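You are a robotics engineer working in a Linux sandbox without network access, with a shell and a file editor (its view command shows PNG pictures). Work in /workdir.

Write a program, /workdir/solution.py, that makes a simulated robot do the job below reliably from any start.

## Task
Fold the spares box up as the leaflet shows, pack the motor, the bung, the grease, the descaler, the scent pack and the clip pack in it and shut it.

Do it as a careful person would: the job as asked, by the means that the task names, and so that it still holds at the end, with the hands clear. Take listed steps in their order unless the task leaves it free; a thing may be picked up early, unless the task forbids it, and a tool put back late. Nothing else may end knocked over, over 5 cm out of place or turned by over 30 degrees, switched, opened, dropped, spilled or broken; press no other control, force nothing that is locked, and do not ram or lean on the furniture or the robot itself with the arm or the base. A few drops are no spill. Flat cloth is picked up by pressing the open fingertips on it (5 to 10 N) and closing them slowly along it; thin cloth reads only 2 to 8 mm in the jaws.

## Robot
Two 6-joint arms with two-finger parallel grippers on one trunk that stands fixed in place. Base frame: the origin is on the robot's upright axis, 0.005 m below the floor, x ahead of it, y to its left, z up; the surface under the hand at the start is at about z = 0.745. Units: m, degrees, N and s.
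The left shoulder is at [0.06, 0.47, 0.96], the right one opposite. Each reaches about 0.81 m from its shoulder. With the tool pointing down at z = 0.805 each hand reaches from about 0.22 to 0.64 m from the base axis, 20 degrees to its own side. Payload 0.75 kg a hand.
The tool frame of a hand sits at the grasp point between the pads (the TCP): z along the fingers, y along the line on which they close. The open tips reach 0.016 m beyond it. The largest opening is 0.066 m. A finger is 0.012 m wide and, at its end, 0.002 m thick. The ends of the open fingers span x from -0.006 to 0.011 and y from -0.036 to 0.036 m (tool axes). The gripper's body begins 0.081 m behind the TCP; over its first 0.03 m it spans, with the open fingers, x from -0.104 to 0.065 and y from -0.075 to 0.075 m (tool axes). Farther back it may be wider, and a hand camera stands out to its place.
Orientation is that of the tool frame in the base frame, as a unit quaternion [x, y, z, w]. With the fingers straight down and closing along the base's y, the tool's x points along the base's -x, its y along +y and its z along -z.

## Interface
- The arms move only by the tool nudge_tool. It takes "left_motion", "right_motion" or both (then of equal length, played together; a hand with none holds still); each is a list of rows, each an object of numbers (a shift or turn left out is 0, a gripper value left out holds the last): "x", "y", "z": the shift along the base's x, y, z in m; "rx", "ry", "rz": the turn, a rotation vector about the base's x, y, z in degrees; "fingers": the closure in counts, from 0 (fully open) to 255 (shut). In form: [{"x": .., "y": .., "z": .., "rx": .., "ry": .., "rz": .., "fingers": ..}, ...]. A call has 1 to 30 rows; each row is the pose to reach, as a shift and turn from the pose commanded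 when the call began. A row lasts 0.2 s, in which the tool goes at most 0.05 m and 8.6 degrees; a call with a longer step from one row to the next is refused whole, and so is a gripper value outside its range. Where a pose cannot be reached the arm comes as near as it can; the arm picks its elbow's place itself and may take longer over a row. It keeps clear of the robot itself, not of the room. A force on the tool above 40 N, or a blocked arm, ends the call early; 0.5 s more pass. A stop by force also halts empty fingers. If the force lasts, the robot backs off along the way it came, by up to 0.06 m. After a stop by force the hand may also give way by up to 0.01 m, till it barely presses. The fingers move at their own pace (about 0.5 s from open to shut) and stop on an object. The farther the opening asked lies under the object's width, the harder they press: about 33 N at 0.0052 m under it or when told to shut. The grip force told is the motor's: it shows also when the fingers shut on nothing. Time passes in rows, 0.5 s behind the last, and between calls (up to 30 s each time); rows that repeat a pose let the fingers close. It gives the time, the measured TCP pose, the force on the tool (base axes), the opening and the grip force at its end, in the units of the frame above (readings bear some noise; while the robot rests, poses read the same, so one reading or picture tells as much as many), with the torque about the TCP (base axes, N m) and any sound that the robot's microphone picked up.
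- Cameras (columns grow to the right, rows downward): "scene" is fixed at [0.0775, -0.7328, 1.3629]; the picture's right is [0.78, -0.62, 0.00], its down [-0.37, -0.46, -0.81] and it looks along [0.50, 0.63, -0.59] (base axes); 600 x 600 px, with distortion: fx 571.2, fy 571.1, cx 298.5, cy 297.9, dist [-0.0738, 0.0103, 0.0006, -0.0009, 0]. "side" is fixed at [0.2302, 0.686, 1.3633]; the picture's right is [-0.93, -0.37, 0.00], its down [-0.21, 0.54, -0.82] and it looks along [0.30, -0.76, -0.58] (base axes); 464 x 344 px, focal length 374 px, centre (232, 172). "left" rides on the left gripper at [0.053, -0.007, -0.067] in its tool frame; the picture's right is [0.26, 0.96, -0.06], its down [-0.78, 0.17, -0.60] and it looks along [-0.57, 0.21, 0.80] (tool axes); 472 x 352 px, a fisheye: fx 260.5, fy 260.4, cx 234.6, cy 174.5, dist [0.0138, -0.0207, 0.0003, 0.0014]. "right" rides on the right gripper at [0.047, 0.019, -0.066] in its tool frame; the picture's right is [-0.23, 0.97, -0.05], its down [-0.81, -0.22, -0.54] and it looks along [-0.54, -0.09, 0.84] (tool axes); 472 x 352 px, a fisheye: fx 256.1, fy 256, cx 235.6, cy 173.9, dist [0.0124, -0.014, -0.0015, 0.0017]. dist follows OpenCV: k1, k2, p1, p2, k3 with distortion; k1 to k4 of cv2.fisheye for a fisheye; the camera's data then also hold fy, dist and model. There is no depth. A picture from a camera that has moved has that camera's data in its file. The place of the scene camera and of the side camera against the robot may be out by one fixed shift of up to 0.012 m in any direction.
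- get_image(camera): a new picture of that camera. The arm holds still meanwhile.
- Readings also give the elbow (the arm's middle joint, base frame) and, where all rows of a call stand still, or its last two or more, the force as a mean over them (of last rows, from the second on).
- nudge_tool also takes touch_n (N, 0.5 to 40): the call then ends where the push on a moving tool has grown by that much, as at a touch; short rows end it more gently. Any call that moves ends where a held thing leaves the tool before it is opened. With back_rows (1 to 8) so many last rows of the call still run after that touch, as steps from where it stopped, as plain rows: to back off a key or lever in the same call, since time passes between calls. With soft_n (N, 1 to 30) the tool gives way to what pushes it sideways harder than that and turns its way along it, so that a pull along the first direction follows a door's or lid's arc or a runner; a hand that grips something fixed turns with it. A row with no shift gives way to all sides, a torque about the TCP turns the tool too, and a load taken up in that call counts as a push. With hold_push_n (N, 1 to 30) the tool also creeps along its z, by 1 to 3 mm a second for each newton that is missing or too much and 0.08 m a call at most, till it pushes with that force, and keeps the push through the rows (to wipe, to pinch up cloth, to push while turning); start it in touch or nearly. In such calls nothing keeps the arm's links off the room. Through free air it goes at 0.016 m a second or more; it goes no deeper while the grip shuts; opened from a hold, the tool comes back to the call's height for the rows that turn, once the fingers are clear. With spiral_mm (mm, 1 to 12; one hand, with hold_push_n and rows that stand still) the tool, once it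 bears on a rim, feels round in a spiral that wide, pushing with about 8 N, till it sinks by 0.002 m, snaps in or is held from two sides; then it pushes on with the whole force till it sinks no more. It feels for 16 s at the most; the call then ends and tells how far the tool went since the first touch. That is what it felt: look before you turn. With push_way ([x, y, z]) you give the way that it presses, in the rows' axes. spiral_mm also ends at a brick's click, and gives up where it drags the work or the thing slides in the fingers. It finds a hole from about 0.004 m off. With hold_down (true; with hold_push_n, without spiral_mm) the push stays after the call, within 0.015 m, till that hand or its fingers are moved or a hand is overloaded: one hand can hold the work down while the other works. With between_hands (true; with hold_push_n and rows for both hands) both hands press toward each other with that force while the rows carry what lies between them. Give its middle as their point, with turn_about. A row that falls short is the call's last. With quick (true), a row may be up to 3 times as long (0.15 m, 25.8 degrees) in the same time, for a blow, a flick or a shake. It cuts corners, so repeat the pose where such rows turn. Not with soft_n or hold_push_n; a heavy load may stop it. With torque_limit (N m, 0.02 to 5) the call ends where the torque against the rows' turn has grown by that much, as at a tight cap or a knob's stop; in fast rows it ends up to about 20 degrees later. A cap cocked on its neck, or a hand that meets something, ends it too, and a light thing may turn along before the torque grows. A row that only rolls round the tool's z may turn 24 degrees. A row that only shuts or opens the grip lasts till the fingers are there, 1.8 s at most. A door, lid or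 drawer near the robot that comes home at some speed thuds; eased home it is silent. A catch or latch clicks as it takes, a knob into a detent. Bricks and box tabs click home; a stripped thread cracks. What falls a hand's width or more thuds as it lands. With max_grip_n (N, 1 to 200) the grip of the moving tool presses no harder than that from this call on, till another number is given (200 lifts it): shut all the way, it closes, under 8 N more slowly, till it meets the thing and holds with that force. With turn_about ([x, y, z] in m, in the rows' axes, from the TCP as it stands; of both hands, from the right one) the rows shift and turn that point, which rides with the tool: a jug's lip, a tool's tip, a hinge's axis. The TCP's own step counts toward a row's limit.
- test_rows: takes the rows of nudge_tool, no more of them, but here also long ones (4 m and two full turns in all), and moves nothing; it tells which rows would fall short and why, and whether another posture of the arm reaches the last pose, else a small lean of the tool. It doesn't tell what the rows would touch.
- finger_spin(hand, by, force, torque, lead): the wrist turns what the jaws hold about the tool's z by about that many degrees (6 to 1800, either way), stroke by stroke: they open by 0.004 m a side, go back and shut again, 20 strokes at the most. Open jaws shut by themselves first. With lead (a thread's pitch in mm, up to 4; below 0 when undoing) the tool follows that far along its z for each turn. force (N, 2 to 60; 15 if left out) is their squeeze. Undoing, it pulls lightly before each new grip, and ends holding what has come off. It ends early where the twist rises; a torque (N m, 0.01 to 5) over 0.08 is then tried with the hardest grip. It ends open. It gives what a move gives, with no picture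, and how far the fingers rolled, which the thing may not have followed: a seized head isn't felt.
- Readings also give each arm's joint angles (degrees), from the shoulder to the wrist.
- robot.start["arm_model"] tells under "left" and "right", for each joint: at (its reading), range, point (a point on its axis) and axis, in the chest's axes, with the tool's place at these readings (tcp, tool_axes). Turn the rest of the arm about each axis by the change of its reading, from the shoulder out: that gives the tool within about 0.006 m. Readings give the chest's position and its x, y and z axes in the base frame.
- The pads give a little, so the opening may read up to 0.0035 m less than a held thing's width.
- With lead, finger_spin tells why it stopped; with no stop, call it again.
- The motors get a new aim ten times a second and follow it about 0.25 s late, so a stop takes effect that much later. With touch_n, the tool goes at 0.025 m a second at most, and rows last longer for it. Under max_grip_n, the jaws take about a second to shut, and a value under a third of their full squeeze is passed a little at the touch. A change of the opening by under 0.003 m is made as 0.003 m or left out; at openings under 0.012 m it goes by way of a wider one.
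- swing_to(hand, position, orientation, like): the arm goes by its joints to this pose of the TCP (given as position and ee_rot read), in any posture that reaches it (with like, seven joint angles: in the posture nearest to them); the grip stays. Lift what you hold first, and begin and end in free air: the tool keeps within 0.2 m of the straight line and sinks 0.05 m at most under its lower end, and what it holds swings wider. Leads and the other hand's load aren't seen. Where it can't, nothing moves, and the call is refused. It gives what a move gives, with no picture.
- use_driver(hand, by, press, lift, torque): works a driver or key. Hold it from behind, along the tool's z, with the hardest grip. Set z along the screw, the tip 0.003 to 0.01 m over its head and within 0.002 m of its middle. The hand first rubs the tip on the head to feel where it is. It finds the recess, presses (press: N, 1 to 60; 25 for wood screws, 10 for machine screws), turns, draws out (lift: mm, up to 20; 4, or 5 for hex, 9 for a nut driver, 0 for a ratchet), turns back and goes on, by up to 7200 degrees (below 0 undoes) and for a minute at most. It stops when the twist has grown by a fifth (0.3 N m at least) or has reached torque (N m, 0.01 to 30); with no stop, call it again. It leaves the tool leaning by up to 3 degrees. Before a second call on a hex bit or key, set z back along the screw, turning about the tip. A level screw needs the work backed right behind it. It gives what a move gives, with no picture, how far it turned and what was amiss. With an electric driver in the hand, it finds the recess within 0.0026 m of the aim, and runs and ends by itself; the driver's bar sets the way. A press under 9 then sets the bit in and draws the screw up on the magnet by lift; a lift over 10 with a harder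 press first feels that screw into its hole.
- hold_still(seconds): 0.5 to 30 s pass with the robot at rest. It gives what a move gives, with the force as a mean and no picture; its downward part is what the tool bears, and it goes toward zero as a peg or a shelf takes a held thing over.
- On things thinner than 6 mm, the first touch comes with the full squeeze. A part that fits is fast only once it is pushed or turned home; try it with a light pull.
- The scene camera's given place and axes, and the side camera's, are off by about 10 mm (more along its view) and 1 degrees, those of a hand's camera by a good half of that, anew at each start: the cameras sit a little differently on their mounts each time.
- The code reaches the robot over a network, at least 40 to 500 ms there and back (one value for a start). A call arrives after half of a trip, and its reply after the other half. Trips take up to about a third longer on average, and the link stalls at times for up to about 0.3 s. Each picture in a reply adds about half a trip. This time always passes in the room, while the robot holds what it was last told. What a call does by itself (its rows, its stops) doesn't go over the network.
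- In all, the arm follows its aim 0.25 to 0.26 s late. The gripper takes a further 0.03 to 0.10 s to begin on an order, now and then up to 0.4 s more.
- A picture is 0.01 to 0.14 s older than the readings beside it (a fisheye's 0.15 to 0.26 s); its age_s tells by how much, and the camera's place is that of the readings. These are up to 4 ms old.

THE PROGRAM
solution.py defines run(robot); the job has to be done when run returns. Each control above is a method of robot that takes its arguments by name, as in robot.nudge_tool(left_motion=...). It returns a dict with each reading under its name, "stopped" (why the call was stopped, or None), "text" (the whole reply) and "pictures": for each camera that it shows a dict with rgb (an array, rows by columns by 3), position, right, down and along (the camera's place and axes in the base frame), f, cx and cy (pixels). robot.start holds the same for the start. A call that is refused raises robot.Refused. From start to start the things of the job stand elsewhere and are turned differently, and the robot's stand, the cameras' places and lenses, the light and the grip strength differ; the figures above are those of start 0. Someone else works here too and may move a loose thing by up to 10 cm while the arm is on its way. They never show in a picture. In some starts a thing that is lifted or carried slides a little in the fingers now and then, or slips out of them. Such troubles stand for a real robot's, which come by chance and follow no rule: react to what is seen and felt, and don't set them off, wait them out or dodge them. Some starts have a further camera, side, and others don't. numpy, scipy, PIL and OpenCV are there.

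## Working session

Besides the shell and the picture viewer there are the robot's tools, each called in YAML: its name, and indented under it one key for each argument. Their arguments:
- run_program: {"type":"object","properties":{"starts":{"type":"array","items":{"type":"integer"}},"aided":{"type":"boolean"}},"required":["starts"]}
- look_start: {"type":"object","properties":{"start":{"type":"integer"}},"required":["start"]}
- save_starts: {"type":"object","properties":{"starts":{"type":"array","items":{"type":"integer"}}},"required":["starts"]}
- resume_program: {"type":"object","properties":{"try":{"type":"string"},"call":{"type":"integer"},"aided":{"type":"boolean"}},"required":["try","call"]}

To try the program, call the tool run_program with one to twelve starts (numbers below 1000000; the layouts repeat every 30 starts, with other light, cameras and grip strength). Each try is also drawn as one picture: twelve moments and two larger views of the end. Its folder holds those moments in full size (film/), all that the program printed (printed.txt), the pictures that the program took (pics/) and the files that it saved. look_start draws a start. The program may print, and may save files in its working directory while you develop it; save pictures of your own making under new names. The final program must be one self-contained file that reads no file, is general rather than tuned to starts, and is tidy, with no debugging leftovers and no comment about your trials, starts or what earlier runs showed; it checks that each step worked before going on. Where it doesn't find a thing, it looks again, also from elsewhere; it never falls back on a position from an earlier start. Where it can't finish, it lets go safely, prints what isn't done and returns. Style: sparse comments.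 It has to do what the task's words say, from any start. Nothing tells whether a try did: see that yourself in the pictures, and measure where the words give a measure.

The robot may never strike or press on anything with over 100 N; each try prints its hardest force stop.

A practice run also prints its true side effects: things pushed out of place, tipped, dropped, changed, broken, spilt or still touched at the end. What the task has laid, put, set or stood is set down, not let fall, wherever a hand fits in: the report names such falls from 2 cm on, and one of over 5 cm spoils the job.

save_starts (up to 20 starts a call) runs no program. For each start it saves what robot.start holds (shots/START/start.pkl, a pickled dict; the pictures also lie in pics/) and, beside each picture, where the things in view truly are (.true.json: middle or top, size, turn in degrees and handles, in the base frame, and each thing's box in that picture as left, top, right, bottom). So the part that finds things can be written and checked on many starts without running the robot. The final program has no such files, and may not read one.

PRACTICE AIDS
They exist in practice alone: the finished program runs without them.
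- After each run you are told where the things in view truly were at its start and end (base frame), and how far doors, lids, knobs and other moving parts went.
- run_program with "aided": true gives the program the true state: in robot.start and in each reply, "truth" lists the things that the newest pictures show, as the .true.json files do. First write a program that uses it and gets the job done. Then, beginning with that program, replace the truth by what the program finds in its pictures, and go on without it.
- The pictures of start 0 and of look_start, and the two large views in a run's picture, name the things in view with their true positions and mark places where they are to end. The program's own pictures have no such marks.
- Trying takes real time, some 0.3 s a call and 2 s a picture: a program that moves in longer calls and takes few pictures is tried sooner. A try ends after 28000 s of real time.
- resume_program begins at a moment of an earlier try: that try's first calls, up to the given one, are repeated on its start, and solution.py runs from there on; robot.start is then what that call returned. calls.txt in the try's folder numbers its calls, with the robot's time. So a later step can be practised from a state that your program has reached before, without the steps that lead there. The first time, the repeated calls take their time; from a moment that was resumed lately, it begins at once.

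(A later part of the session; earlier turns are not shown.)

```bash
cd /workdir && ls -la . src dev && wc -l src/*.py dev/*.py && cat dev/build.sh && cat src/a_geom.py src/b_kin.py src/c_box.py
```

```text
.:
total 100
drwxr-xr-x 10 agent agent  4096 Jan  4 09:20 .
drwxr-xr-x 22 root  root   4096 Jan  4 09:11 ..
drwxr-xr-x  2 agent agent  4096 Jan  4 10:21 __pycache__
drwxr-xr-x  2 agent agent  4096 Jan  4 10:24 dev
drwxr-xr-x  2 agent agent  4096 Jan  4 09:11 pics
drwxr-xr-x 19 agent agent  4096 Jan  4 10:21 runs
drwxr-xr-x 32 agent agent  4096 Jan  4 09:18 shots
-rw-r--r--  1 agent agent 59224 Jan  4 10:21 solution.py
drwxr-xr-x  2 agent agent  4096 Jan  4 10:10 src
drwxr-xr-x  3 agent agent  4096 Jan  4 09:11 start0
drwxr-xr-x  2 agent agent  4096 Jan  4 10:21 tmp

dev:
total 136
drwxr-xr-x  2 agent agent 4096 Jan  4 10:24 .
drwxr-xr-x 10 agent agent 4096 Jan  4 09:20 ..
-rw-r--r--  1 agent agent 1559 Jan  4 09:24 an1.py
-rw-r--r--  1 agent agent  317 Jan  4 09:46 an10.py
-rw-r--r--  1 agent agent  532 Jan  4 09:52 an11.py
-rw-r--r--  1 agent agent 1079 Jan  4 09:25 an2.py
-rw-r--r--  1 agent agent 1907 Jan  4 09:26 an3.py
-rw-r--r--  1 agent agent 1607 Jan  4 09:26 an4.py
-rw-r--r--  1 agent agent 1515 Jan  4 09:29 an5.py
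-rw-r--r--  1 agent agent 2281 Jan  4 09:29 an6.py
-rw-r--r--  1 agent agent 1508 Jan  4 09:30 an7.py
-rw-r--r--  1 agent agent  966 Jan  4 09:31 an8.py
-rw-r--r--  1 agent agent  921 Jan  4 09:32 an9.py
-rwxr-xr-x  1 agent agent  310 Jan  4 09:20 build.sh
-rw-r--r--  1 agent agent 1541 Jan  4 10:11 dry.py
-rw-r--r--  1 agent agent 1405 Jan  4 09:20 e1.py
-rw-r--r--  1 agent agent 2123 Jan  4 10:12 e10.py
-rw-r--r--  1 agent agent 1190 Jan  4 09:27 e2.py
-rw-r--r--  1 agent agent  265 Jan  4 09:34 e3.py
-rw-r--r--  1 agent agent  944 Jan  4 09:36 e4.py
-rw-r--r--  1 agent agent 1099 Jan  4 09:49 e5.py
-rw-r--r--  1 agent agent 1656 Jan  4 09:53 e6.py
-rw-r--r--  1 agent agent 2202 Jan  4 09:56 e7.py
-rw-r--r--  1 agent agent 1094 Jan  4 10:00 e8.py
-rw-r--r--  1 agent agent 1357 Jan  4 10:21 e9.py
-rw-r--r--  1 agent agent 1500 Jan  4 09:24 fit0.py
-rw-r--r--  1 agent agent 3607 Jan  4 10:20 harness.py
-rw-r--r--  1 agent agent  477 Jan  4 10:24 lg.py
-rw-r--r--  1 agent agent 1119 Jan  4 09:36 mont.py
-rw-r--r--  1 agent agent  374 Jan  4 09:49 reach.py
-rw-r--r--  1 agent agent  389 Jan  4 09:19 rect.py
-rw-r--r--  1 agent agent 1126 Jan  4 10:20 tools.py
-rw-r--r--  1 agent agent  751 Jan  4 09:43 top.py
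-rw-r--r--  1 agent agent  976 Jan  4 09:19 util.py

src:
total 72
drwxr-xr-x  2 agent agent  4096 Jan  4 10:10 .
drwxr-xr-x 10 agent agent  4096 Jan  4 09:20 ..
-rw-r--r--  1 agent agent  4495 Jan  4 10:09 a_geom.py
-rw-r--r--  1 agent agent  3661 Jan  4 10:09 b_kin.py
-rw-r--r--  1 agent agent  3893 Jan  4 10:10 c_box.py
-rw-r--r--  1 agent agent 10599 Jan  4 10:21 d_arms.py
-rw-r--r--  1 agent agent  6524 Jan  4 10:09 e_blank.py
-rw-r--r--  1 agent agent  9645 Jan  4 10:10 f_plan.py
-rw-r--r--  1 agent agent  3515 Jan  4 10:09 g_survey.py
-rw-r--r--  1 agent agent 10786 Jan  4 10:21 i_strokes.py
  129 src/a_geom.py
   75 src/b_kin.py
   85 src/c_box.py
  230 src/d_arms.py
  129 src/e_blank.py
  188 src/f_plan.py
   70 src/g_survey.py
  196 src/i_strokes.py
   27 dev/an1.py
   10 dev/an10.py
    9 dev/an11.py
   20 dev/an2.py
   31 dev/an3.py
   24 dev/an4.py
   26 dev/an5.py
   38 dev/an6.py
   29 dev/an7.py
   17 dev/an8.py
   19 dev/an9.py
   26 dev/dry.py
   26 dev/e1.py
   33 dev/e10.py
   21 dev/e2.py
    9 dev/e3.py
   17 dev/e4.py
   17 dev/e5.py
   30 dev/e6.py
   39 dev/e7.py
   19 dev/e8.py
   29 dev/e9.py
   27 dev/fit0.py
   93 dev/harness.py
    5 dev/lg.py
   17 dev/mont.py
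    9 dev/reach.py
    9 dev/rect.py
   25 dev/tools.py
   14 dev/top.py
   23 dev/util.py
 1840 total
#!/bin/bash
cd /workdir
for f in src/[a-z]_*.py; do cat $f; printf '\n\n'; done > solution.py
if [ -n "$1" ]; then cat dev/harness.py "$@" >> solution.py; else python3 - <<'P'
s=open('/workdir/solution.py').read().rstrip()+'\n'; open('/workdir/solution.py','w').write(s)
P
fi
python3 -m py_compile solution.py
import cv2
import numpy as np
from scipy import ndimage
from scipy.optimize import least_squares
from scipy.spatial.transform import Rotation

MM = 0.001
EX, EY, EZ = np.eye(3)


def unit(v):
    v = np.asarray(v, float)
    return v / np.maximum(np.linalg.norm(v, axis=-1, keepdims=True), 1e-12)


def rot(axis, degrees):
    return cv2.Rodrigues(unit(axis) * np.radians(degrees))[0]


def rotvec(R):
    return Rotation.from_matrix(R).as_rotvec()


def turned(axis, radians):
    """Rotations about a coordinate axis (0, 1 or 2), for any array of angles."""
    i, j = (axis + 1) % 3, (axis + 2) % 3
    R = np.zeros(np.shape(radians) + (3, 3))
    R[..., axis, axis] = 1
    R[..., i, i] = R[..., j, j] = np.cos(radians)
    R[..., j, i] = np.sin(radians)
    R[..., i, j] = -R[..., j, i]
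    return R


def frame(R=None, p=(0, 0, 0)):
    R = np.eye(3) if R is None else R
    T = np.zeros(np.broadcast_shapes(R.shape[:-2], np.shape(p)[:-1]) + (4, 4))
    T[..., :3, :3], T[..., :3, 3], T[..., 3, 3] = R, p, 1
    return T


def twist(v):
    return frame(cv2.Rodrigues(np.asarray(v[3:6], float))[0], v[:3])


def inv(T):
    R = np.swapaxes(T[..., :3, :3], -1, -2)
    return frame(R, -(R @ T[..., :3, 3:])[..., 0])


def apply(T, points):
    points = np.asarray(points, float)
    shift = T[..., None, :3, 3] if T.ndim > 2 and points.ndim > 1 else T[..., :3, 3]
    return points @ np.swapaxes(T[..., :3, :3], -1, -2) + shift


def hinge(point, axis, degrees):
    R = rot(axis, degrees)
    return frame(R, point - R @ point)


class Picture:
    """An image with its lens model and the camera pose that came with it."""

    def __init__(self, data):
        self.rgb = np.ascontiguousarray(data["rgb"], np.uint8)
        self.h, self.w = self.rgb.shape[:2]
        self.f = np.array([data["f"], data.get("fy", data["f"])], float)
        self.c = np.array([data["cx"], data["cy"]], float)
        self.fisheye = data.get("model") == "fisheye"
        self.k = np.zeros(5)
        if data.get("dist") is not None:
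            self.k[:len(data["dist"])] = data["dist"]
        u, _, vt = np.linalg.svd(np.column_stack([data["right"], data["down"], data["along"]]))
        self.pose = frame(u @ vt, data["position"])

    def _distort(self, xy):
        k1, k2, p1, p2, k3 = self.k
        x, y = xy[..., 0], xy[..., 1]
        r2 = np.minimum(x * x + y * y, 2.0)
        g = 1 + r2 * (k1 + r2 * (k2 + r2 * k3))
        return np.stack([x * g + 2 * p1 * x * y + p2 * (r2 + 2 * x * x),
                         y * g + p1 * (r2 + 2 * y * y) + 2 * p2 * x * y], -1)

    def _bend(self, t):
        k, t2 = self.k, np.minimum(t * t, 2.0)
        return 1 + t2 * (k[0] + t2 * (k[1] + t2 * (k[2] + t2 * k[3])))

    def pixels(self, local):
        """Pixels of points given in the camera's own frame."""
        if self.fisheye:
            r = np.maximum(np.hypot(local[..., 0], local[..., 1]), 1e-9)
            t = np.arctan2(r, local[..., 2])
            xy = local[..., :2] * (t * self._bend(t) / r)[..., None]
        else:
            xy = self._distort(local[..., :2] / np.maximum(local[..., 2:], 1e-3))
        return xy * self.f + self.c

    def rays(self, uv):
        """Unit rays of pixels in the camera's own frame."""
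        xy = (np.asarray(uv, float) - self.c) / self.f
        if self.fisheye:
            r = np.maximum(np.hypot(xy[..., 0], xy[..., 1]), 1e-9)
            t = r
            for _ in range(6):
                t = r / self._bend(t)
            return np.concatenate([xy * (np.sin(t) / r)[..., None], np.cos(t)[..., None]], -1)
        g = xy
        for _ in range(8):
            g = g + xy - self._distort(g)
        return unit(np.concatenate([g, np.ones_like(g[..., :1])], -1))

    def project(self, points, pose=None):
        return self.pixels(apply(inv(self.pose if pose is None else pose), points))

    def on_level(self, uv, z):
        d = self.rays(uv) @ self.pose[:3, :3].T
        return self.pose[:3, 3] + d * ((z - self.pose[2, 3]) / np.minimum(d[..., 2:], -1e-3))

    def inside(self, uv, margin=2):
        return ((uv[..., 0] >= margin) & (uv[..., 0] <= self.w - 1 - margin)
                & (uv[..., 1] >= margin) & (uv[..., 1] <= self.h - 1 - margin))


def sample(image, uv):
    uv = np.asarray(uv, np.float32)
    grid = uv if uv.ndim == 3 else uv.reshape(-1, 1, 2)
    out = cv2.remap(image, grid[..., 0], grid[..., 1], cv2.INTER_LINEAR, borderMode=cv2.BORDER_CONSTANT)
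    return out.reshape(uv.shape[:-1] + image.shape[2:])
SHOULDER = np.array([0.06, 0.47, 0.96])
UPPER_ARM = np.array([0.05955, 0.0, 0.3])
FOREARM, WRIST = 0.3, 0.1997
JOINT_RANGE = np.radians([[-175, 175], [-104, 70], [2, 178], [-175, 175], [-105, 126], [-175, 175]])
EASY_POSTURE = np.radians([0, 0, 90, 0, 90, 0])
SIDE = {"left": 1, "right": -1}


def joints_of(reading, hand):
    """The six moving joints in radians, with the same senses for both arms."""
    q = np.radians(np.delete(np.array(reading[hand + "_joint angles"], float), 2))
    return q * [-SIDE[hand], 1, 1, -SIDE[hand], 1, -SIDE[hand]]


def chain(hand, q):
    """Tool pose, and a point and the axis of each joint."""
    q = np.moveaxis(q, -1, 0)
    R2 = turned(2, q[0]) @ turned(1, q[1])
    R3 = R2 @ turned(1, q[2])
    R5 = R3 @ turned(2, q[3]) @ turned(1, q[4])
    shoulder = SHOULDER * [1, SIDE[hand], 1] + 0 * R2[..., 0]
    elbow = shoulder + R2 @ UPPER_ARM
    wrist = elbow + R3[..., 2] * FOREARM
    tool = frame(R5 @ turned(2, q[5]), wrist + R5[..., 2] * WRIST)
    points = np.stack([shoulder, shoulder, elbow, wrist, wrist, wrist], -2)
    axes = np.stack([EZ + 0 * wrist, R2[..., 1], R2[..., 1], R3[..., 2], R5[..., 1], R5[..., 2]], -2)
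    return tool, points, axes


def solve_arm(hand, T, near=None):
    """Joint angles for tool poses, and the reach that is left in metres."""
    d = T[..., :3, 3] - T[..., :3, 2] * WRIST - SHOULDER * [1, SIDE[hand], 1]
    span, upper = np.linalg.norm(d, axis=-1), np.linalg.norm(UPPER_ARM)
    crook = np.arctan2(UPPER_ARM[0], UPPER_ARM[2])
    at_shoulder = np.arccos(np.clip((upper ** 2 + span ** 2 - FOREARM ** 2) / (2 * upper * span), -1, 1))
    at_elbow = np.arccos(np.clip((upper ** 2 + FOREARM ** 2 - span ** 2) / (2 * upper * FOREARM), -1, 1))
    q = [np.arctan2(d[..., 1], d[..., 0]), np.arctan2(np.hypot(d[..., 0], d[..., 1]), d[..., 2]) - at_shoulder - crook,
         np.pi - at_elbow + crook]
    W = turned(1, -q[1] - q[2]) @ turned(2, -q[0]) @ T[..., :3, :3]
    q = np.stack(q + [np.arctan2(W[..., 1, 2], W[..., 0, 2]), np.arccos(np.clip(W[..., 2, 2], -1, 1)),
                      np.arctan2(W[..., 2, 1], -W[..., 2, 0])], -1)
    near, weights = (EASY_POSTURE, [0, 0, 0, 1, 0.5, 0]) if near is None else (near, np.ones(6))
    a, b = [o - 2 * np.pi * np.round((o - near) / (2 * np.pi))
            for o in (q, q * [1, 1, 1, 1, -1, 1] + [0, 0, 0, np.pi, 0, np.pi])]
    return np.where((abs(a - near) @ weights < abs(b - near) @ weights)[..., None], a, b), upper + FOREARM - span


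def posture_margin(q, spare):
    """1 or more for an easy posture, below 0 for one that cannot be used."""
    limits = np.degrees(np.minimum(q - JOINT_RANGE[:, 0], JOINT_RANGE[:, 1] - q).min(-1))
    bend = np.abs(np.degrees(q[..., 4]))
    return np.minimum((spare - 0.004) / 0.025, np.min([(limits - 4) / 15, (bend - 9) / 15, (102 - bend) / 8], 0))


def aim(z, x):
    """Tool orientation with its fingers along z and its camera side toward x."""
    z = unit(z)
    y = unit(np.cross(z, x))
    return np.column_stack([np.cross(y, z), y, z])


def pointing(azimuth, tilt, roll):
    """Tool orientation: fingers tilted from straight down toward the azimuth, then rolled.

    At roll 0 the hand camera is underneath, on the side away from the azimuth."""
    return turned(2, np.radians(azimuth)) @ turned(1, np.radians(180 - tilt)) @ turned(2, np.radians(roll))


def _orientations(step=10):
    ways = [(azimuth, tilt, roll) for tilt in range(0, 101, step) for roll in range(0, 360, 15)
            for azimuth in np.linspace(0, 360, 1 + round(360 / step * np.sin(np.radians(tilt))), endpoint=False)]
    return pointing(*np.transpose(ways))


ORIENTATIONS = _orientations()
# Box frame: origin in the middle of the bottom panel, y toward the lid, z up; lengths in mm.
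HALF_CARD = 1.6


def _mirrored(half):
    return half + [(-x, y) for x, y in reversed(half)]


def _panels():
    """name: (parent, point on the crease, axis of folding, outline in the flat blank)."""
    panels = {
        "bottom": (None, (0, 0), EX, _mirrored([(91.6, -81.6), (91.6, 81.6)])),
        "front": ("bottom", (0, -81.6), -EX, _mirrored([(93.2, -132.6), (93.2, -81.6)])),
        "rim": ("front", (0, -132.6), -EX, _mirrored([(89.3, -139.2), (89.3, -132.6)])),
        "inner": ("rim", (0, -139.2), -EX,
                  _mirrored([(33, -188.3), (35, -191.4), (66, -191.4), (68, -188.3), (86.6, -188.3), (89.3, -139.2)])),
        "back": ("bottom", (0, 81.6), EX, _mirrored([(91.6, 81.6), (91.6, 132.6)])),
        "lid": ("back", (0, 132.6), EX, _mirrored([(87, 132.6), (87, 285.3)])),
        "flap": ("lid", (0, 285.3), EX, _mirrored([(82, 285.3), (70, 328.8)])),
    }
    for s in (-1, 1):
        def sided(points):
            return [(s * x, y) for x, y in points][::s]
        panels["side", s] = ("bottom", (s * 91.6, 0), -s * EY, sided([(91.6, -78), (143, -78), (143, 78), (91.6, 78)]))
        panels["front ear", s] = (("side", s), (0, -78), -EX,
                                  sided([(95, -137.5), (131.2, -137.5), (141.2, -118), (141.2, -78), (95, -78)]))
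        panels["back ear", s] = (("side", s), (0, 78), EX,
                                 sided([(95, 78), (141.2, 78), (141.2, 116.5), (131, 135.8), (95, 135.8)]))
        panels["wing", s] = ("lid", (s * 87, 0), -s * EY,
                             sided([(87, 137.4), (101.5, 142.7), (113.5, 155.3), (123, 170.8), (130, 187.3),
                                    (130, 262.3), (87, 279.7)]))
    return {name: (parent, np.append(pivot, 0) * MM, axis, np.array(outline, float) * MM)
            for name, (parent, pivot, axis, outline) in panels.items()}


PANELS = _panels()
SLABS = {name: (np.append(outline.min(0), -HALF_CARD * MM), np.append(outline.max(0), HALF_CARD * MM))
         for name, (_, _, _, outline) in PANELS.items()}
CREASES = {name: frame(np.column_stack([np.cross(EZ, axis), EZ, axis]), pivot)
           for name, (_, pivot, axis, _) in PANELS.items()}


def panel_frames(angles):
    frames = {None: np.eye(4)}
    for name, (parent, pivot, axis, _) in PANELS.items():
        frames[name] = frames[parent] @ hinge(pivot, axis, angles.get(name, 0))
    return frames


def within(outline, points):
    x, y = points[..., 0, None], points[..., 1, None]
    a, b = outline, np.roll(outline, -1, 0)
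    crossing = (a[:, 1] > y) != (b[:, 1] > y)
    at = a[:, 0] + (y - a[:, 1]) * (b[:, 0] - a[:, 0]) / (b[:, 1] - a[:, 1] + 1e-12)
    return (crossing & (x < at)).sum(-1) % 2 == 1


def _cut_edges(step=5 * MM):
    """name: points along the panel's cut edges, with their outward normals."""
    edges = {}
    for name, (_, _, _, outline) in PANELS.items():
        points, normals = [], []
        for a, b in zip(outline, np.roll(outline, -1, 0)):
            count = int(np.linalg.norm(b - a) / step)
            normal = unit([b[1] - a[1], a[0] - b[0]])
            for i in range(count):
                p = a + (b - a) * (i + 0.5) / count
                if not any(within(other[3], p + normal * 0.3 * MM) for other in PANELS.values()):
                    points.append([*p, 0])
                    normals.append([*normal, 0])
        edges[name] = np.reshape(points, (-1, 3)), np.reshape(normals, (-1, 3))
    return edges


CUT_EDGES = _cut_edges()


def _blank_outline():
    points = np.vstack([e[0] for e in CUT_EDGES.values()])
    normals = np.vstack([e[1] for e in CUT_EDGES.values()])
    free = ~np.any([within(p[3], points + normals * 6 * MM) for p in PANELS.values()], 0)
    return points[free] + EZ * HALF_CARD * MM, normals[free]


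OUTLINE = _blank_outline()
```

```bash
cd /workdir && cat src/d_arms.py src/e_blank.py
```

```text
class Trouble(Exception):
    """A step did not work."""


MAX_OPENING = 0.066
TIP = np.array([3, 0, 15]) * MM
STIFFNESS = np.array([45, 265, 227, 78, 37, 10.4])
SAG = np.radians([0, 0.168, 0.158, 0.8, 0.7, 0])
FRICTION = np.radians([0.22, 0.1, 0.3, 0.12, 0.06, 0.3])
LOAD_FRICTION = np.radians([0, 0.09, 0.035, 0, 0, 0])


def gravity_torque(hand, q):
    tool, points, axes = chain(hand, q)
    masses = np.array([0, 0.79, 0.32, 0.41, 0.115, 0.6])
    forearm = points[3] - points[2]
    centres = np.array([points[0], points[1] + 0.7 * (points[2] - points[1]), points[2] + 0.35 * forearm,
                        points[2] + 0.84 * forearm, points[3] + 0.047 * axes[5], apply(tool, [-0.015, 0, -0.09])])
    carried = np.cumsum(masses[::-1])[::-1]
    lever = np.cumsum((masses[:, None] * centres)[::-1], 0)[::-1] - carried[:, None] * points
    return 9.81 * (axes[:, 1] * lever[:, 0] - axes[:, 0] * lever[:, 1])


def between(A, B, t):
    turn = cv2.Rodrigues(rotvec(B[:3, :3] @ A[:3, :3].T) * t)[0]
    return frame(turn @ A[:3, :3], A[:3, 3] + t * (B[:3, 3] - A[:3, 3]))


def apart(A, B):
    """Distance in metres and angle in degrees between two poses."""
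    cosine = ((A[..., :3, :3] * B[..., :3, :3]).sum((-1, -2)) - 1) / 2
    return np.linalg.norm(B[..., :3, 3] - A[..., :3, 3], axis=-1), np.degrees(np.arccos(np.clip(cosine, -1, 1)))


class Arm:
    """One arm: its readings, what it was told, and where it truly is."""

    def __init__(self, hand, start):
        self.hand = hand
        self.shoulder = SHOULDER * [1, SIDE[hand], 1]
        self.errors = np.zeros(17)
        self.read(start)
        self.mount = inv(chain(hand, self.q)[0]) @ Picture(start["pictures"][hand]).pose
        self.sag, self.drag = np.ones(6), np.ones(6)
        self.lags = []
        self.asked = self.opening
        self.guess_told()

    def guess_told(self):
        """Work out the joints' aims from the motors' torque."""
        self.way, self.push = np.zeros(6), np.zeros(3)
        _, points, axes = chain(self.hand, self.q)
        self.told = self.q - self.lag(self.q, self.way) - np.cross(axes, points[3] - points) @ self.force / STIFFNESS

    def read(self, reading):
        q = joints_of(reading, self.hand)
        T = chain(self.hand, q)[0]
        T[:3, 3] = reading[self.hand + "_position"]
        self.q = np.r_[solve_arm(self.hand, T, q)[0][:3], q[3:]]
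        self.opening = reading[self.hand + "_opening"]
        self.force = np.array(reading.get(self.hand + "_mean force", reading[self.hand + "_force"]))

    def base(self, errors):
        return frame(None, self.shoulder) @ twist(np.append(errors[:5], 0)) @ frame(None, -self.shoulder)

    def tool(self, q=None, errors=None):
        errors = self.errors if errors is None else errors
        return self.base(errors) @ chain(self.hand, (self.q if q is None else q) + errors[5:11])[0]

    def lens(self, errors=None):
        return self.mount @ twist((self.errors if errors is None else errors)[11:])

    def solve(self, T, near=None):
        offsets = self.errors[5:11]
        q, spare = solve_arm(self.hand, inv(self.base(self.errors)) @ T, None if near is None else near + offsets)
        return q - offsets, spare

    def lag(self, q, way):
        """How far the joints stay off their aim when they move that way."""
        load = gravity_torque(self.hand, q)
        return self.sag * SAG * load - way * self.drag * (FRICTION + LOAD_FRICTION * np.abs(load))

    def learn_lag(self, moved):
        load = gravity_torque(self.hand, self.q)
        terms = [SAG * load, -self.way * (FRICTION + LOAD_FRICTION * np.abs(load)), self.q - self.told]
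        self.lags = self.lags[-40:] + [np.array(terms) * moved]
        for j, data in enumerate(np.degrees(self.lags).transpose(2, 0, 1)):
            data = np.vstack([data, [[0.4, 0, 0.4], [0, 0.2, 0.2]]])
            self.sag[j], self.drag[j] = np.clip(np.linalg.lstsq(data[:, :2], data[:, 2], rcond=None)[0], 0, 2.5)

    def route(self, poses, forces, step, turn):
        """Joint angles and pushes along straight lines through the poses."""
        route, pushes, A = [self.q], [self.push], self.tool()
        for B, force in zip(poses, forces):
            distance, angle = apart(A, B)
            count = max(1, int(np.ceil(max(distance / step, angle / turn, np.linalg.norm(force - pushes[-1]) / 4))))
            pushes += list(np.linspace(pushes[-1], force, count + 1)[1:])
            for i in range(count):
                route.append(self.solve(between(A, B, (i + 1) / count), route[-1])[0])
            A = B
        return route[1:], pushes[1:]

    def give(self, q, force):
        """How far the aims have to lead the joints for the fingertips to push with that force."""
        tool, points, axes = chain(self.hand, q)
        return np.cross(axes, apply(tool, TIP) - points) @ force / STIFFNESS

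    def bridged(self, aims):
        """The aims with further ones wherever a step is too long for a row."""
        rows = [self.told]
        for q in aims:
            distance, angle = apart(chain(self.hand, rows[-1])[0], chain(self.hand, q)[0])
            rows += list(np.linspace(rows[-1], q, int(max(distance / 0.04, angle / 7.5)) + 2)[1:])
        return rows[1:]

    def aims(self, route):
        """What the joints have to be told in order to follow the route."""
        aims, at = [], self.q.copy()
        for q in route:
            moving = np.abs(q - at) > np.radians(0.03)
            self.way = np.where(moving, np.sign(q - at), self.way)
            at = np.where(moving, q, at)
            aims.append(q - self.lag(q, self.way))
        return aims


def closure(opening):
    return float(np.clip(255 * (1 - opening / MAX_OPENING), 0, 255))


class Rig:
    """Both arms and the cameras."""

    def __init__(self, robot):
        self.robot = robot
        self.arms = {hand: Arm(hand, robot.start) for hand in SIDE}
        self.reply = robot.start
        self.brace = None

    def other(self, arm):
        return self.arms["left" if arm.hand == "right" else "right"]

    def _note(self, reply):
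        self.reply = reply
        for arm in self.arms.values():
            arm.read(reply)

    def send(self, aims, openings=None, **options):
        """Play joint aims, {arm: [q, ...]}, and openings, {arm: [m, ...]}, as rows."""
        openings = openings or {}
        aims = {arm: arm.bridged(qs) for arm, qs in aims.items()}
        count = max(map(len, aims.values()))
        for first in range(0, count, 30):
            motions = {}
            for arm, qs in aims.items():
                origin, rows = chain(arm.hand, arm.told)[0], []
                for i in range(first, min(first + 30, count)):
                    T = chain(arm.hand, qs[min(i, len(qs) - 1)])[0]
                    values = np.r_[T[:3, 3] - origin[:3, 3], np.degrees(rotvec(T[:3, :3] @ origin[:3, :3].T))]
                    rows.append(dict(zip(("x", "y", "z", "rx", "ry", "rz"), values.tolist())))
                    if arm in openings:
                        arm.asked = openings[arm][min(i, len(openings[arm]) - 1)]
                        rows[-1]["fingers"] = closure(arm.asked)
                motions[arm.hand + "_motion"] = rows
            self._note(self.robot.nudge_tool(**motions, **options))
            for arm, qs in aims.items():
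                arm.told = qs[min(first + 30, len(qs)) - 1]
            if self.reply["stopped"] or "short" in self.reply["text"]:
                for arm in aims:
                    arm.guess_told()
                self.brace = None
                raise Trouble(self.reply["stopped"] or "a move fell short" + self.reply["text"][-400:])

    def _push(self, arm, aims, pushes, opening=None):
        """Play one arm's aims; a hand that braces the work pushes back by as much."""
        motions = {arm: aims}
        if self.brace and self.brace[0] is not arm:
            holder, told = self.brace
            motions[holder] = [told - holder.give(holder.q, push * [1, 1, 0]) for push in pushes]
        self.send(motions, None if opening is None else {arm: [opening]})
        arm.push = pushes[-1]

    def follow(self, arm, poses, forces=np.zeros(3), step=0.01, turn=6, opening=None, rest=1):
        """Go through the poses in straight lines while the fingertips push with the forces."""
        route, pushes = arm.route(poses, np.broadcast_to(forces, (len(poses), 3)), step, turn)
        aims = [a + arm.give(q, push) for a, q, push in zip(arm.aims(route), route, pushes)]
        self._push(arm, aims + aims[-1:] * rest, pushes + pushes[-1:] * rest, opening)

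    def lean(self, arm, force, firm=1.0):
        """Push on what the fingertips rest against; firm is the share of the joints' friction that is added."""
        lead = arm.give(arm.q, force)
        arm.way = firm * np.clip(lead / np.radians(0.2), -1, 1)
        goal = arm.q - arm.lag(arm.q, arm.way) + lead
        ramp = np.array([[0.35], [0.7], [1], [1]])
        self._push(arm, arm.told + ramp * (goal - arm.told), arm.push + ramp * (force - arm.push))

    def wait(self, seconds):
        self._note(self.robot.hold_still(seconds=seconds))

    def settle(self, arm, T, within=0.7 * MM, tries=3):
        """Correct a pose in free air."""
        goal = arm.solve(T, arm.q)[0]
        for _ in range(tries):
            if apart(arm.tool(), T)[0] < within:
                break
            miss = goal - arm.q
            way = np.where(np.abs(miss) > np.radians(0.05), np.sign(miss), arm.way)
            told = np.where(way == arm.way, arm.told + miss, goal - arm.lag(goal, 0.9 * way))
            arm.way = way
            self.send({arm: [told] * 2})

    def swing(self, arm, T):
        q = arm.solve(T)[0]
        arm.way = np.sign(q - arm.q)
        told = q - arm.lag(q, arm.way)
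        T = chain(arm.hand, told)[0]
        like = np.insert(np.degrees(told) * [-SIDE[arm.hand], 1, 1, -SIDE[arm.hand], 1, -SIDE[arm.hand]], 2, 0)
        self._note(self.robot.swing_to(hand=arm.hand, position=T[:3, 3].tolist(), like=like.tolist(),
                                       orientation=Rotation.from_matrix(T[:3, :3]).as_quat().tolist()))
        arm.told = told

    def fingers(self, arm, opening, **options):
        self.send({arm: [arm.told] * 2}, {arm: [opening]}, **options)

    def look(self, arm):
        picture = Picture(self.robot.get_image(camera=arm.hand)["pictures"][arm.hand])
        picture.q = solve_arm(arm.hand, picture.pose @ inv(arm.mount), arm.q)[0]
        picture.arm = arm
        picture.pose = arm.tool(picture.q) @ arm.lens()
        return picture
NOMINAL_TABLE = 0.743
ERROR_SPREAD = np.r_[[5 * MM, 5 * MM, 1.5 * MM], np.radians([0.5, 0.5, 1.5, 0.8, 0.8, 3, 3, 3]),
                     [4 * MM] * 3, np.radians([0.3] * 3)]


def smooth(picture, sigma=0.8):
    return cv2.GaussianBlur(picture.rgb.astype(np.float32), (0, 0), sigma)


def redness(rgb):
    return np.log((rgb[..., 0] + 8) / (rgb[..., 1] + 8))


def dark_parts(rgb):
    """The robot's own black parts, a little enlarged."""
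    kernel = np.ones((7, 7), np.uint8)
    return cv2.dilate(cv2.morphologyEx((rgb.max(2) < 45).astype(np.uint8), cv2.MORPH_OPEN, kernel), kernel)


def card_threshold(rgb):
    """The redness that parts the card from the table."""
    values = np.clip(redness(rgb)[rgb.max(2) > 50] * 160 + 128, 0, 255).astype(np.uint8)
    level = cv2.threshold(values.reshape(1, -1), 0, 255, cv2.THRESH_OTSU)[0]
    return float(np.clip((level - 128) / 160, -0.15, 0.2))


def spot_blank(picture, level=NOMINAL_TABLE, cell=5 * MM):
    """Rough pose of the flat blank in one picture, and a score for it."""
    rgb = smooth(picture)
    limit = card_threshold(rgb)
    xs, ys = np.arange(-0.1, 1.0, cell), np.arange(-0.7, 0.7, cell)
    grid = np.stack([*np.meshgrid(xs, ys), np.full((len(ys), len(xs)), level)], -1)
    card = (redness(rgb) > limit) & (rgb[..., 0] > 1.08 * rgb[..., 2])
    vote = (np.where(card, 1, np.where(redness(rgb) < limit, -1, -0.5)) * (dark_parts(rgb) == 0)).astype(np.float32)
    top = sample(vote, picture.project(grid)) * (apply(inv(picture.pose), grid)[..., 2] > 0.05)
    half = int(0.37 / cell)
    shape = np.zeros((2 * half + 1,) * 2, np.uint8)
    for panel in PANELS.values():
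        cv2.fillPoly(shape, [np.round(panel[3] / cell + half).astype(np.int32)], 1)
    band = np.ones((9, 9), np.uint8)
    template = (2.0 * shape - cv2.dilate(shape, band) - 0.7 * cv2.erode(shape, band)).astype(np.float32)
    best = (-1, None)
    for yaw in range(-180, 180, 4):
        rotated = cv2.warpAffine(template, cv2.getRotationMatrix2D((half, half), -yaw, 1), template.shape)
        _, score, _, (i, j) = cv2.minMaxLoc(cv2.matchTemplate(top.astype(np.float32), rotated, cv2.TM_CCORR))
        if score > best[0]:
            best = score, frame(rot(EZ, yaw), [xs[i + half], ys[j + half], level])
    return best[1], best[0] / np.abs(template).sum()


def image_normals(picture, points, normals, tangents, pose):
    uv = picture.project(points, pose)
    along = unit(picture.project(points + tangents * MM, pose) - uv)
    across = np.column_stack([along[:, 1], -along[:, 0]])
    return uv, across * np.sign(((picture.project(points + normals * MM, pose) - uv) * across).sum(1))[:, None]


def peaks(scores, allowed, offsets):
    """Per row the strongest allowed peak: its place and its height."""
    rows = np.arange(len(scores))
    crest = np.zeros_like(allowed)
    crest[:, 1:-1] = (scores[:, 1:-1] >= scores[:, :-2]) & (scores[:, 1:-1] > scores[:, 2:])
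    rated = np.where(allowed & crest, scores, 0)
    k = np.clip(rated.argmax(1), 1, scores.shape[1] - 2)
    a, b, c = scores[rows, k - 1], scores[rows, k], scores[rows, k + 1]
    shift = np.clip(0.5 * (a - c) / np.minimum(a - 2 * b + c, -1e-6), -1, 1)
    return offsets[k] + shift * (offsets[1] - offsets[0]), rated[rows, k]


def fit_blank(picture, view, reach=30):
    """Camera pose in the frame of the flat blank and its weight matrix, or None."""
    points, normals = OUTLINE
    rgb = smooth(picture)
    red, limit = redness(rgb), card_threshold(rgb)
    strength, dark = rgb @ np.float32([1, -0.7, 0]), dark_parts(rgb).astype(np.float32)
    for span in [r for r in (45, 30, 20, 12, 7, 4, 3) if r <= reach]:
        uv, across = image_normals(picture, points, normals, np.cross(normals, EZ), view)
        offsets = np.arange(-span - 3, span + 3.01, 0.5)
        lines = uv[:, None] + across[:, None] * offsets[:, None]
        profile, colour = sample(strength, lines), sample(red, lines)
        allowed = ((colour[:, :-12] > limit) & (colour[:, 12:] < colour[:, :-12] - 0.1)
                   & (sample(dark, lines)[:, 6:-6] < 0.5) & picture.inside(lines[:, 6:-6], 5))
        shift, height = peaks(profile[:, 4:-8] - profile[:, 8:-4], allowed, offsets[6:-6])
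        found = height > 6
        if found.sum() < 40:
            return None
        seen = (uv + across * shift[:, None])[found]
        fit = least_squares(lambda x: ((picture.project(points[found], view @ twist(x)) - seen) * across[found]).sum(1),
                            np.zeros(6), loss="cauchy", f_scale=max(0.5, span / 6), x_scale=[MM] * 3 + [0.004] * 3,
                            max_nfev=15)
        view = view @ twist(fit.x)
    close = np.abs(fit.fun) < 1
    expected = (picture.inside(uv, 5) & (sample(dark, uv) < 0.5)).sum()
    if close.sum() < max(60, 0.55 * expected):
        return None
    spread = 0.7 ** 2 * np.linalg.inv(fit.jac[close].T @ fit.jac[close]) + np.diag([0.25 * MM] * 3 + [0.001] * 3) ** 2
    return view, np.linalg.cholesky(np.linalg.inv(spread)).T


def calibrate(arms, box, sightings):
    """Fit the arms' errors and the blank's pose to (picture, view, weight) sightings."""
    size = len(ERROR_SPREAD)

    def placed(x):
        return box @ frame(rot(EZ, x[-1]), x[-4:-1] * 0.01)

    def misses(x):
        errors = {arm: x[i * size:(i + 1) * size] * ERROR_SPREAD for i, arm in enumerate(arms)}
        lenses = {arm: arm.lens(errors[arm]) for arm in arms}
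        bases = {arm: inv(placed(x)) @ arm.base(errors[arm]) for arm in arms}
        rows = []
        for picture, view, weight in sightings:
            arm = picture.arm
            D = inv(view) @ bases[arm] @ chain(arm.hand, picture.q + errors[arm][5:11])[0] @ lenses[arm]
            rows.append(weight @ np.r_[D[:3, 3], (D[[2, 0, 1], [1, 2, 0]] - D[[1, 2, 0], [2, 0, 1]]) / 2])
        return np.array(rows)

    x = np.concatenate([arm.errors / ERROR_SPREAD for arm in arms] + [np.zeros(4)])
    trust = np.ones((len(sightings), 1))
    for turn in range(5):
        now = misses(x)
        if turn > 1:
            trust = 1 / np.sqrt(1 + (now ** 2).mean(1, keepdims=True) / 6)
        slopes = np.array([((misses(x + 1e-4 * e) - now) * trust).ravel() / 1e-4 for e in np.eye(len(x))]).T
        x = x - np.linalg.lstsq(np.vstack([slopes, np.eye(len(x))[:-4]]), np.r_[(now * trust).ravel(), x[:-4]],
                                rcond=None)[0]
    for i, arm in enumerate(arms):
        arm.errors = x[i * size:(i + 1) * size] * ERROR_SPREAD
    return placed(x), np.sqrt((misses(x) ** 2).mean(1))
```

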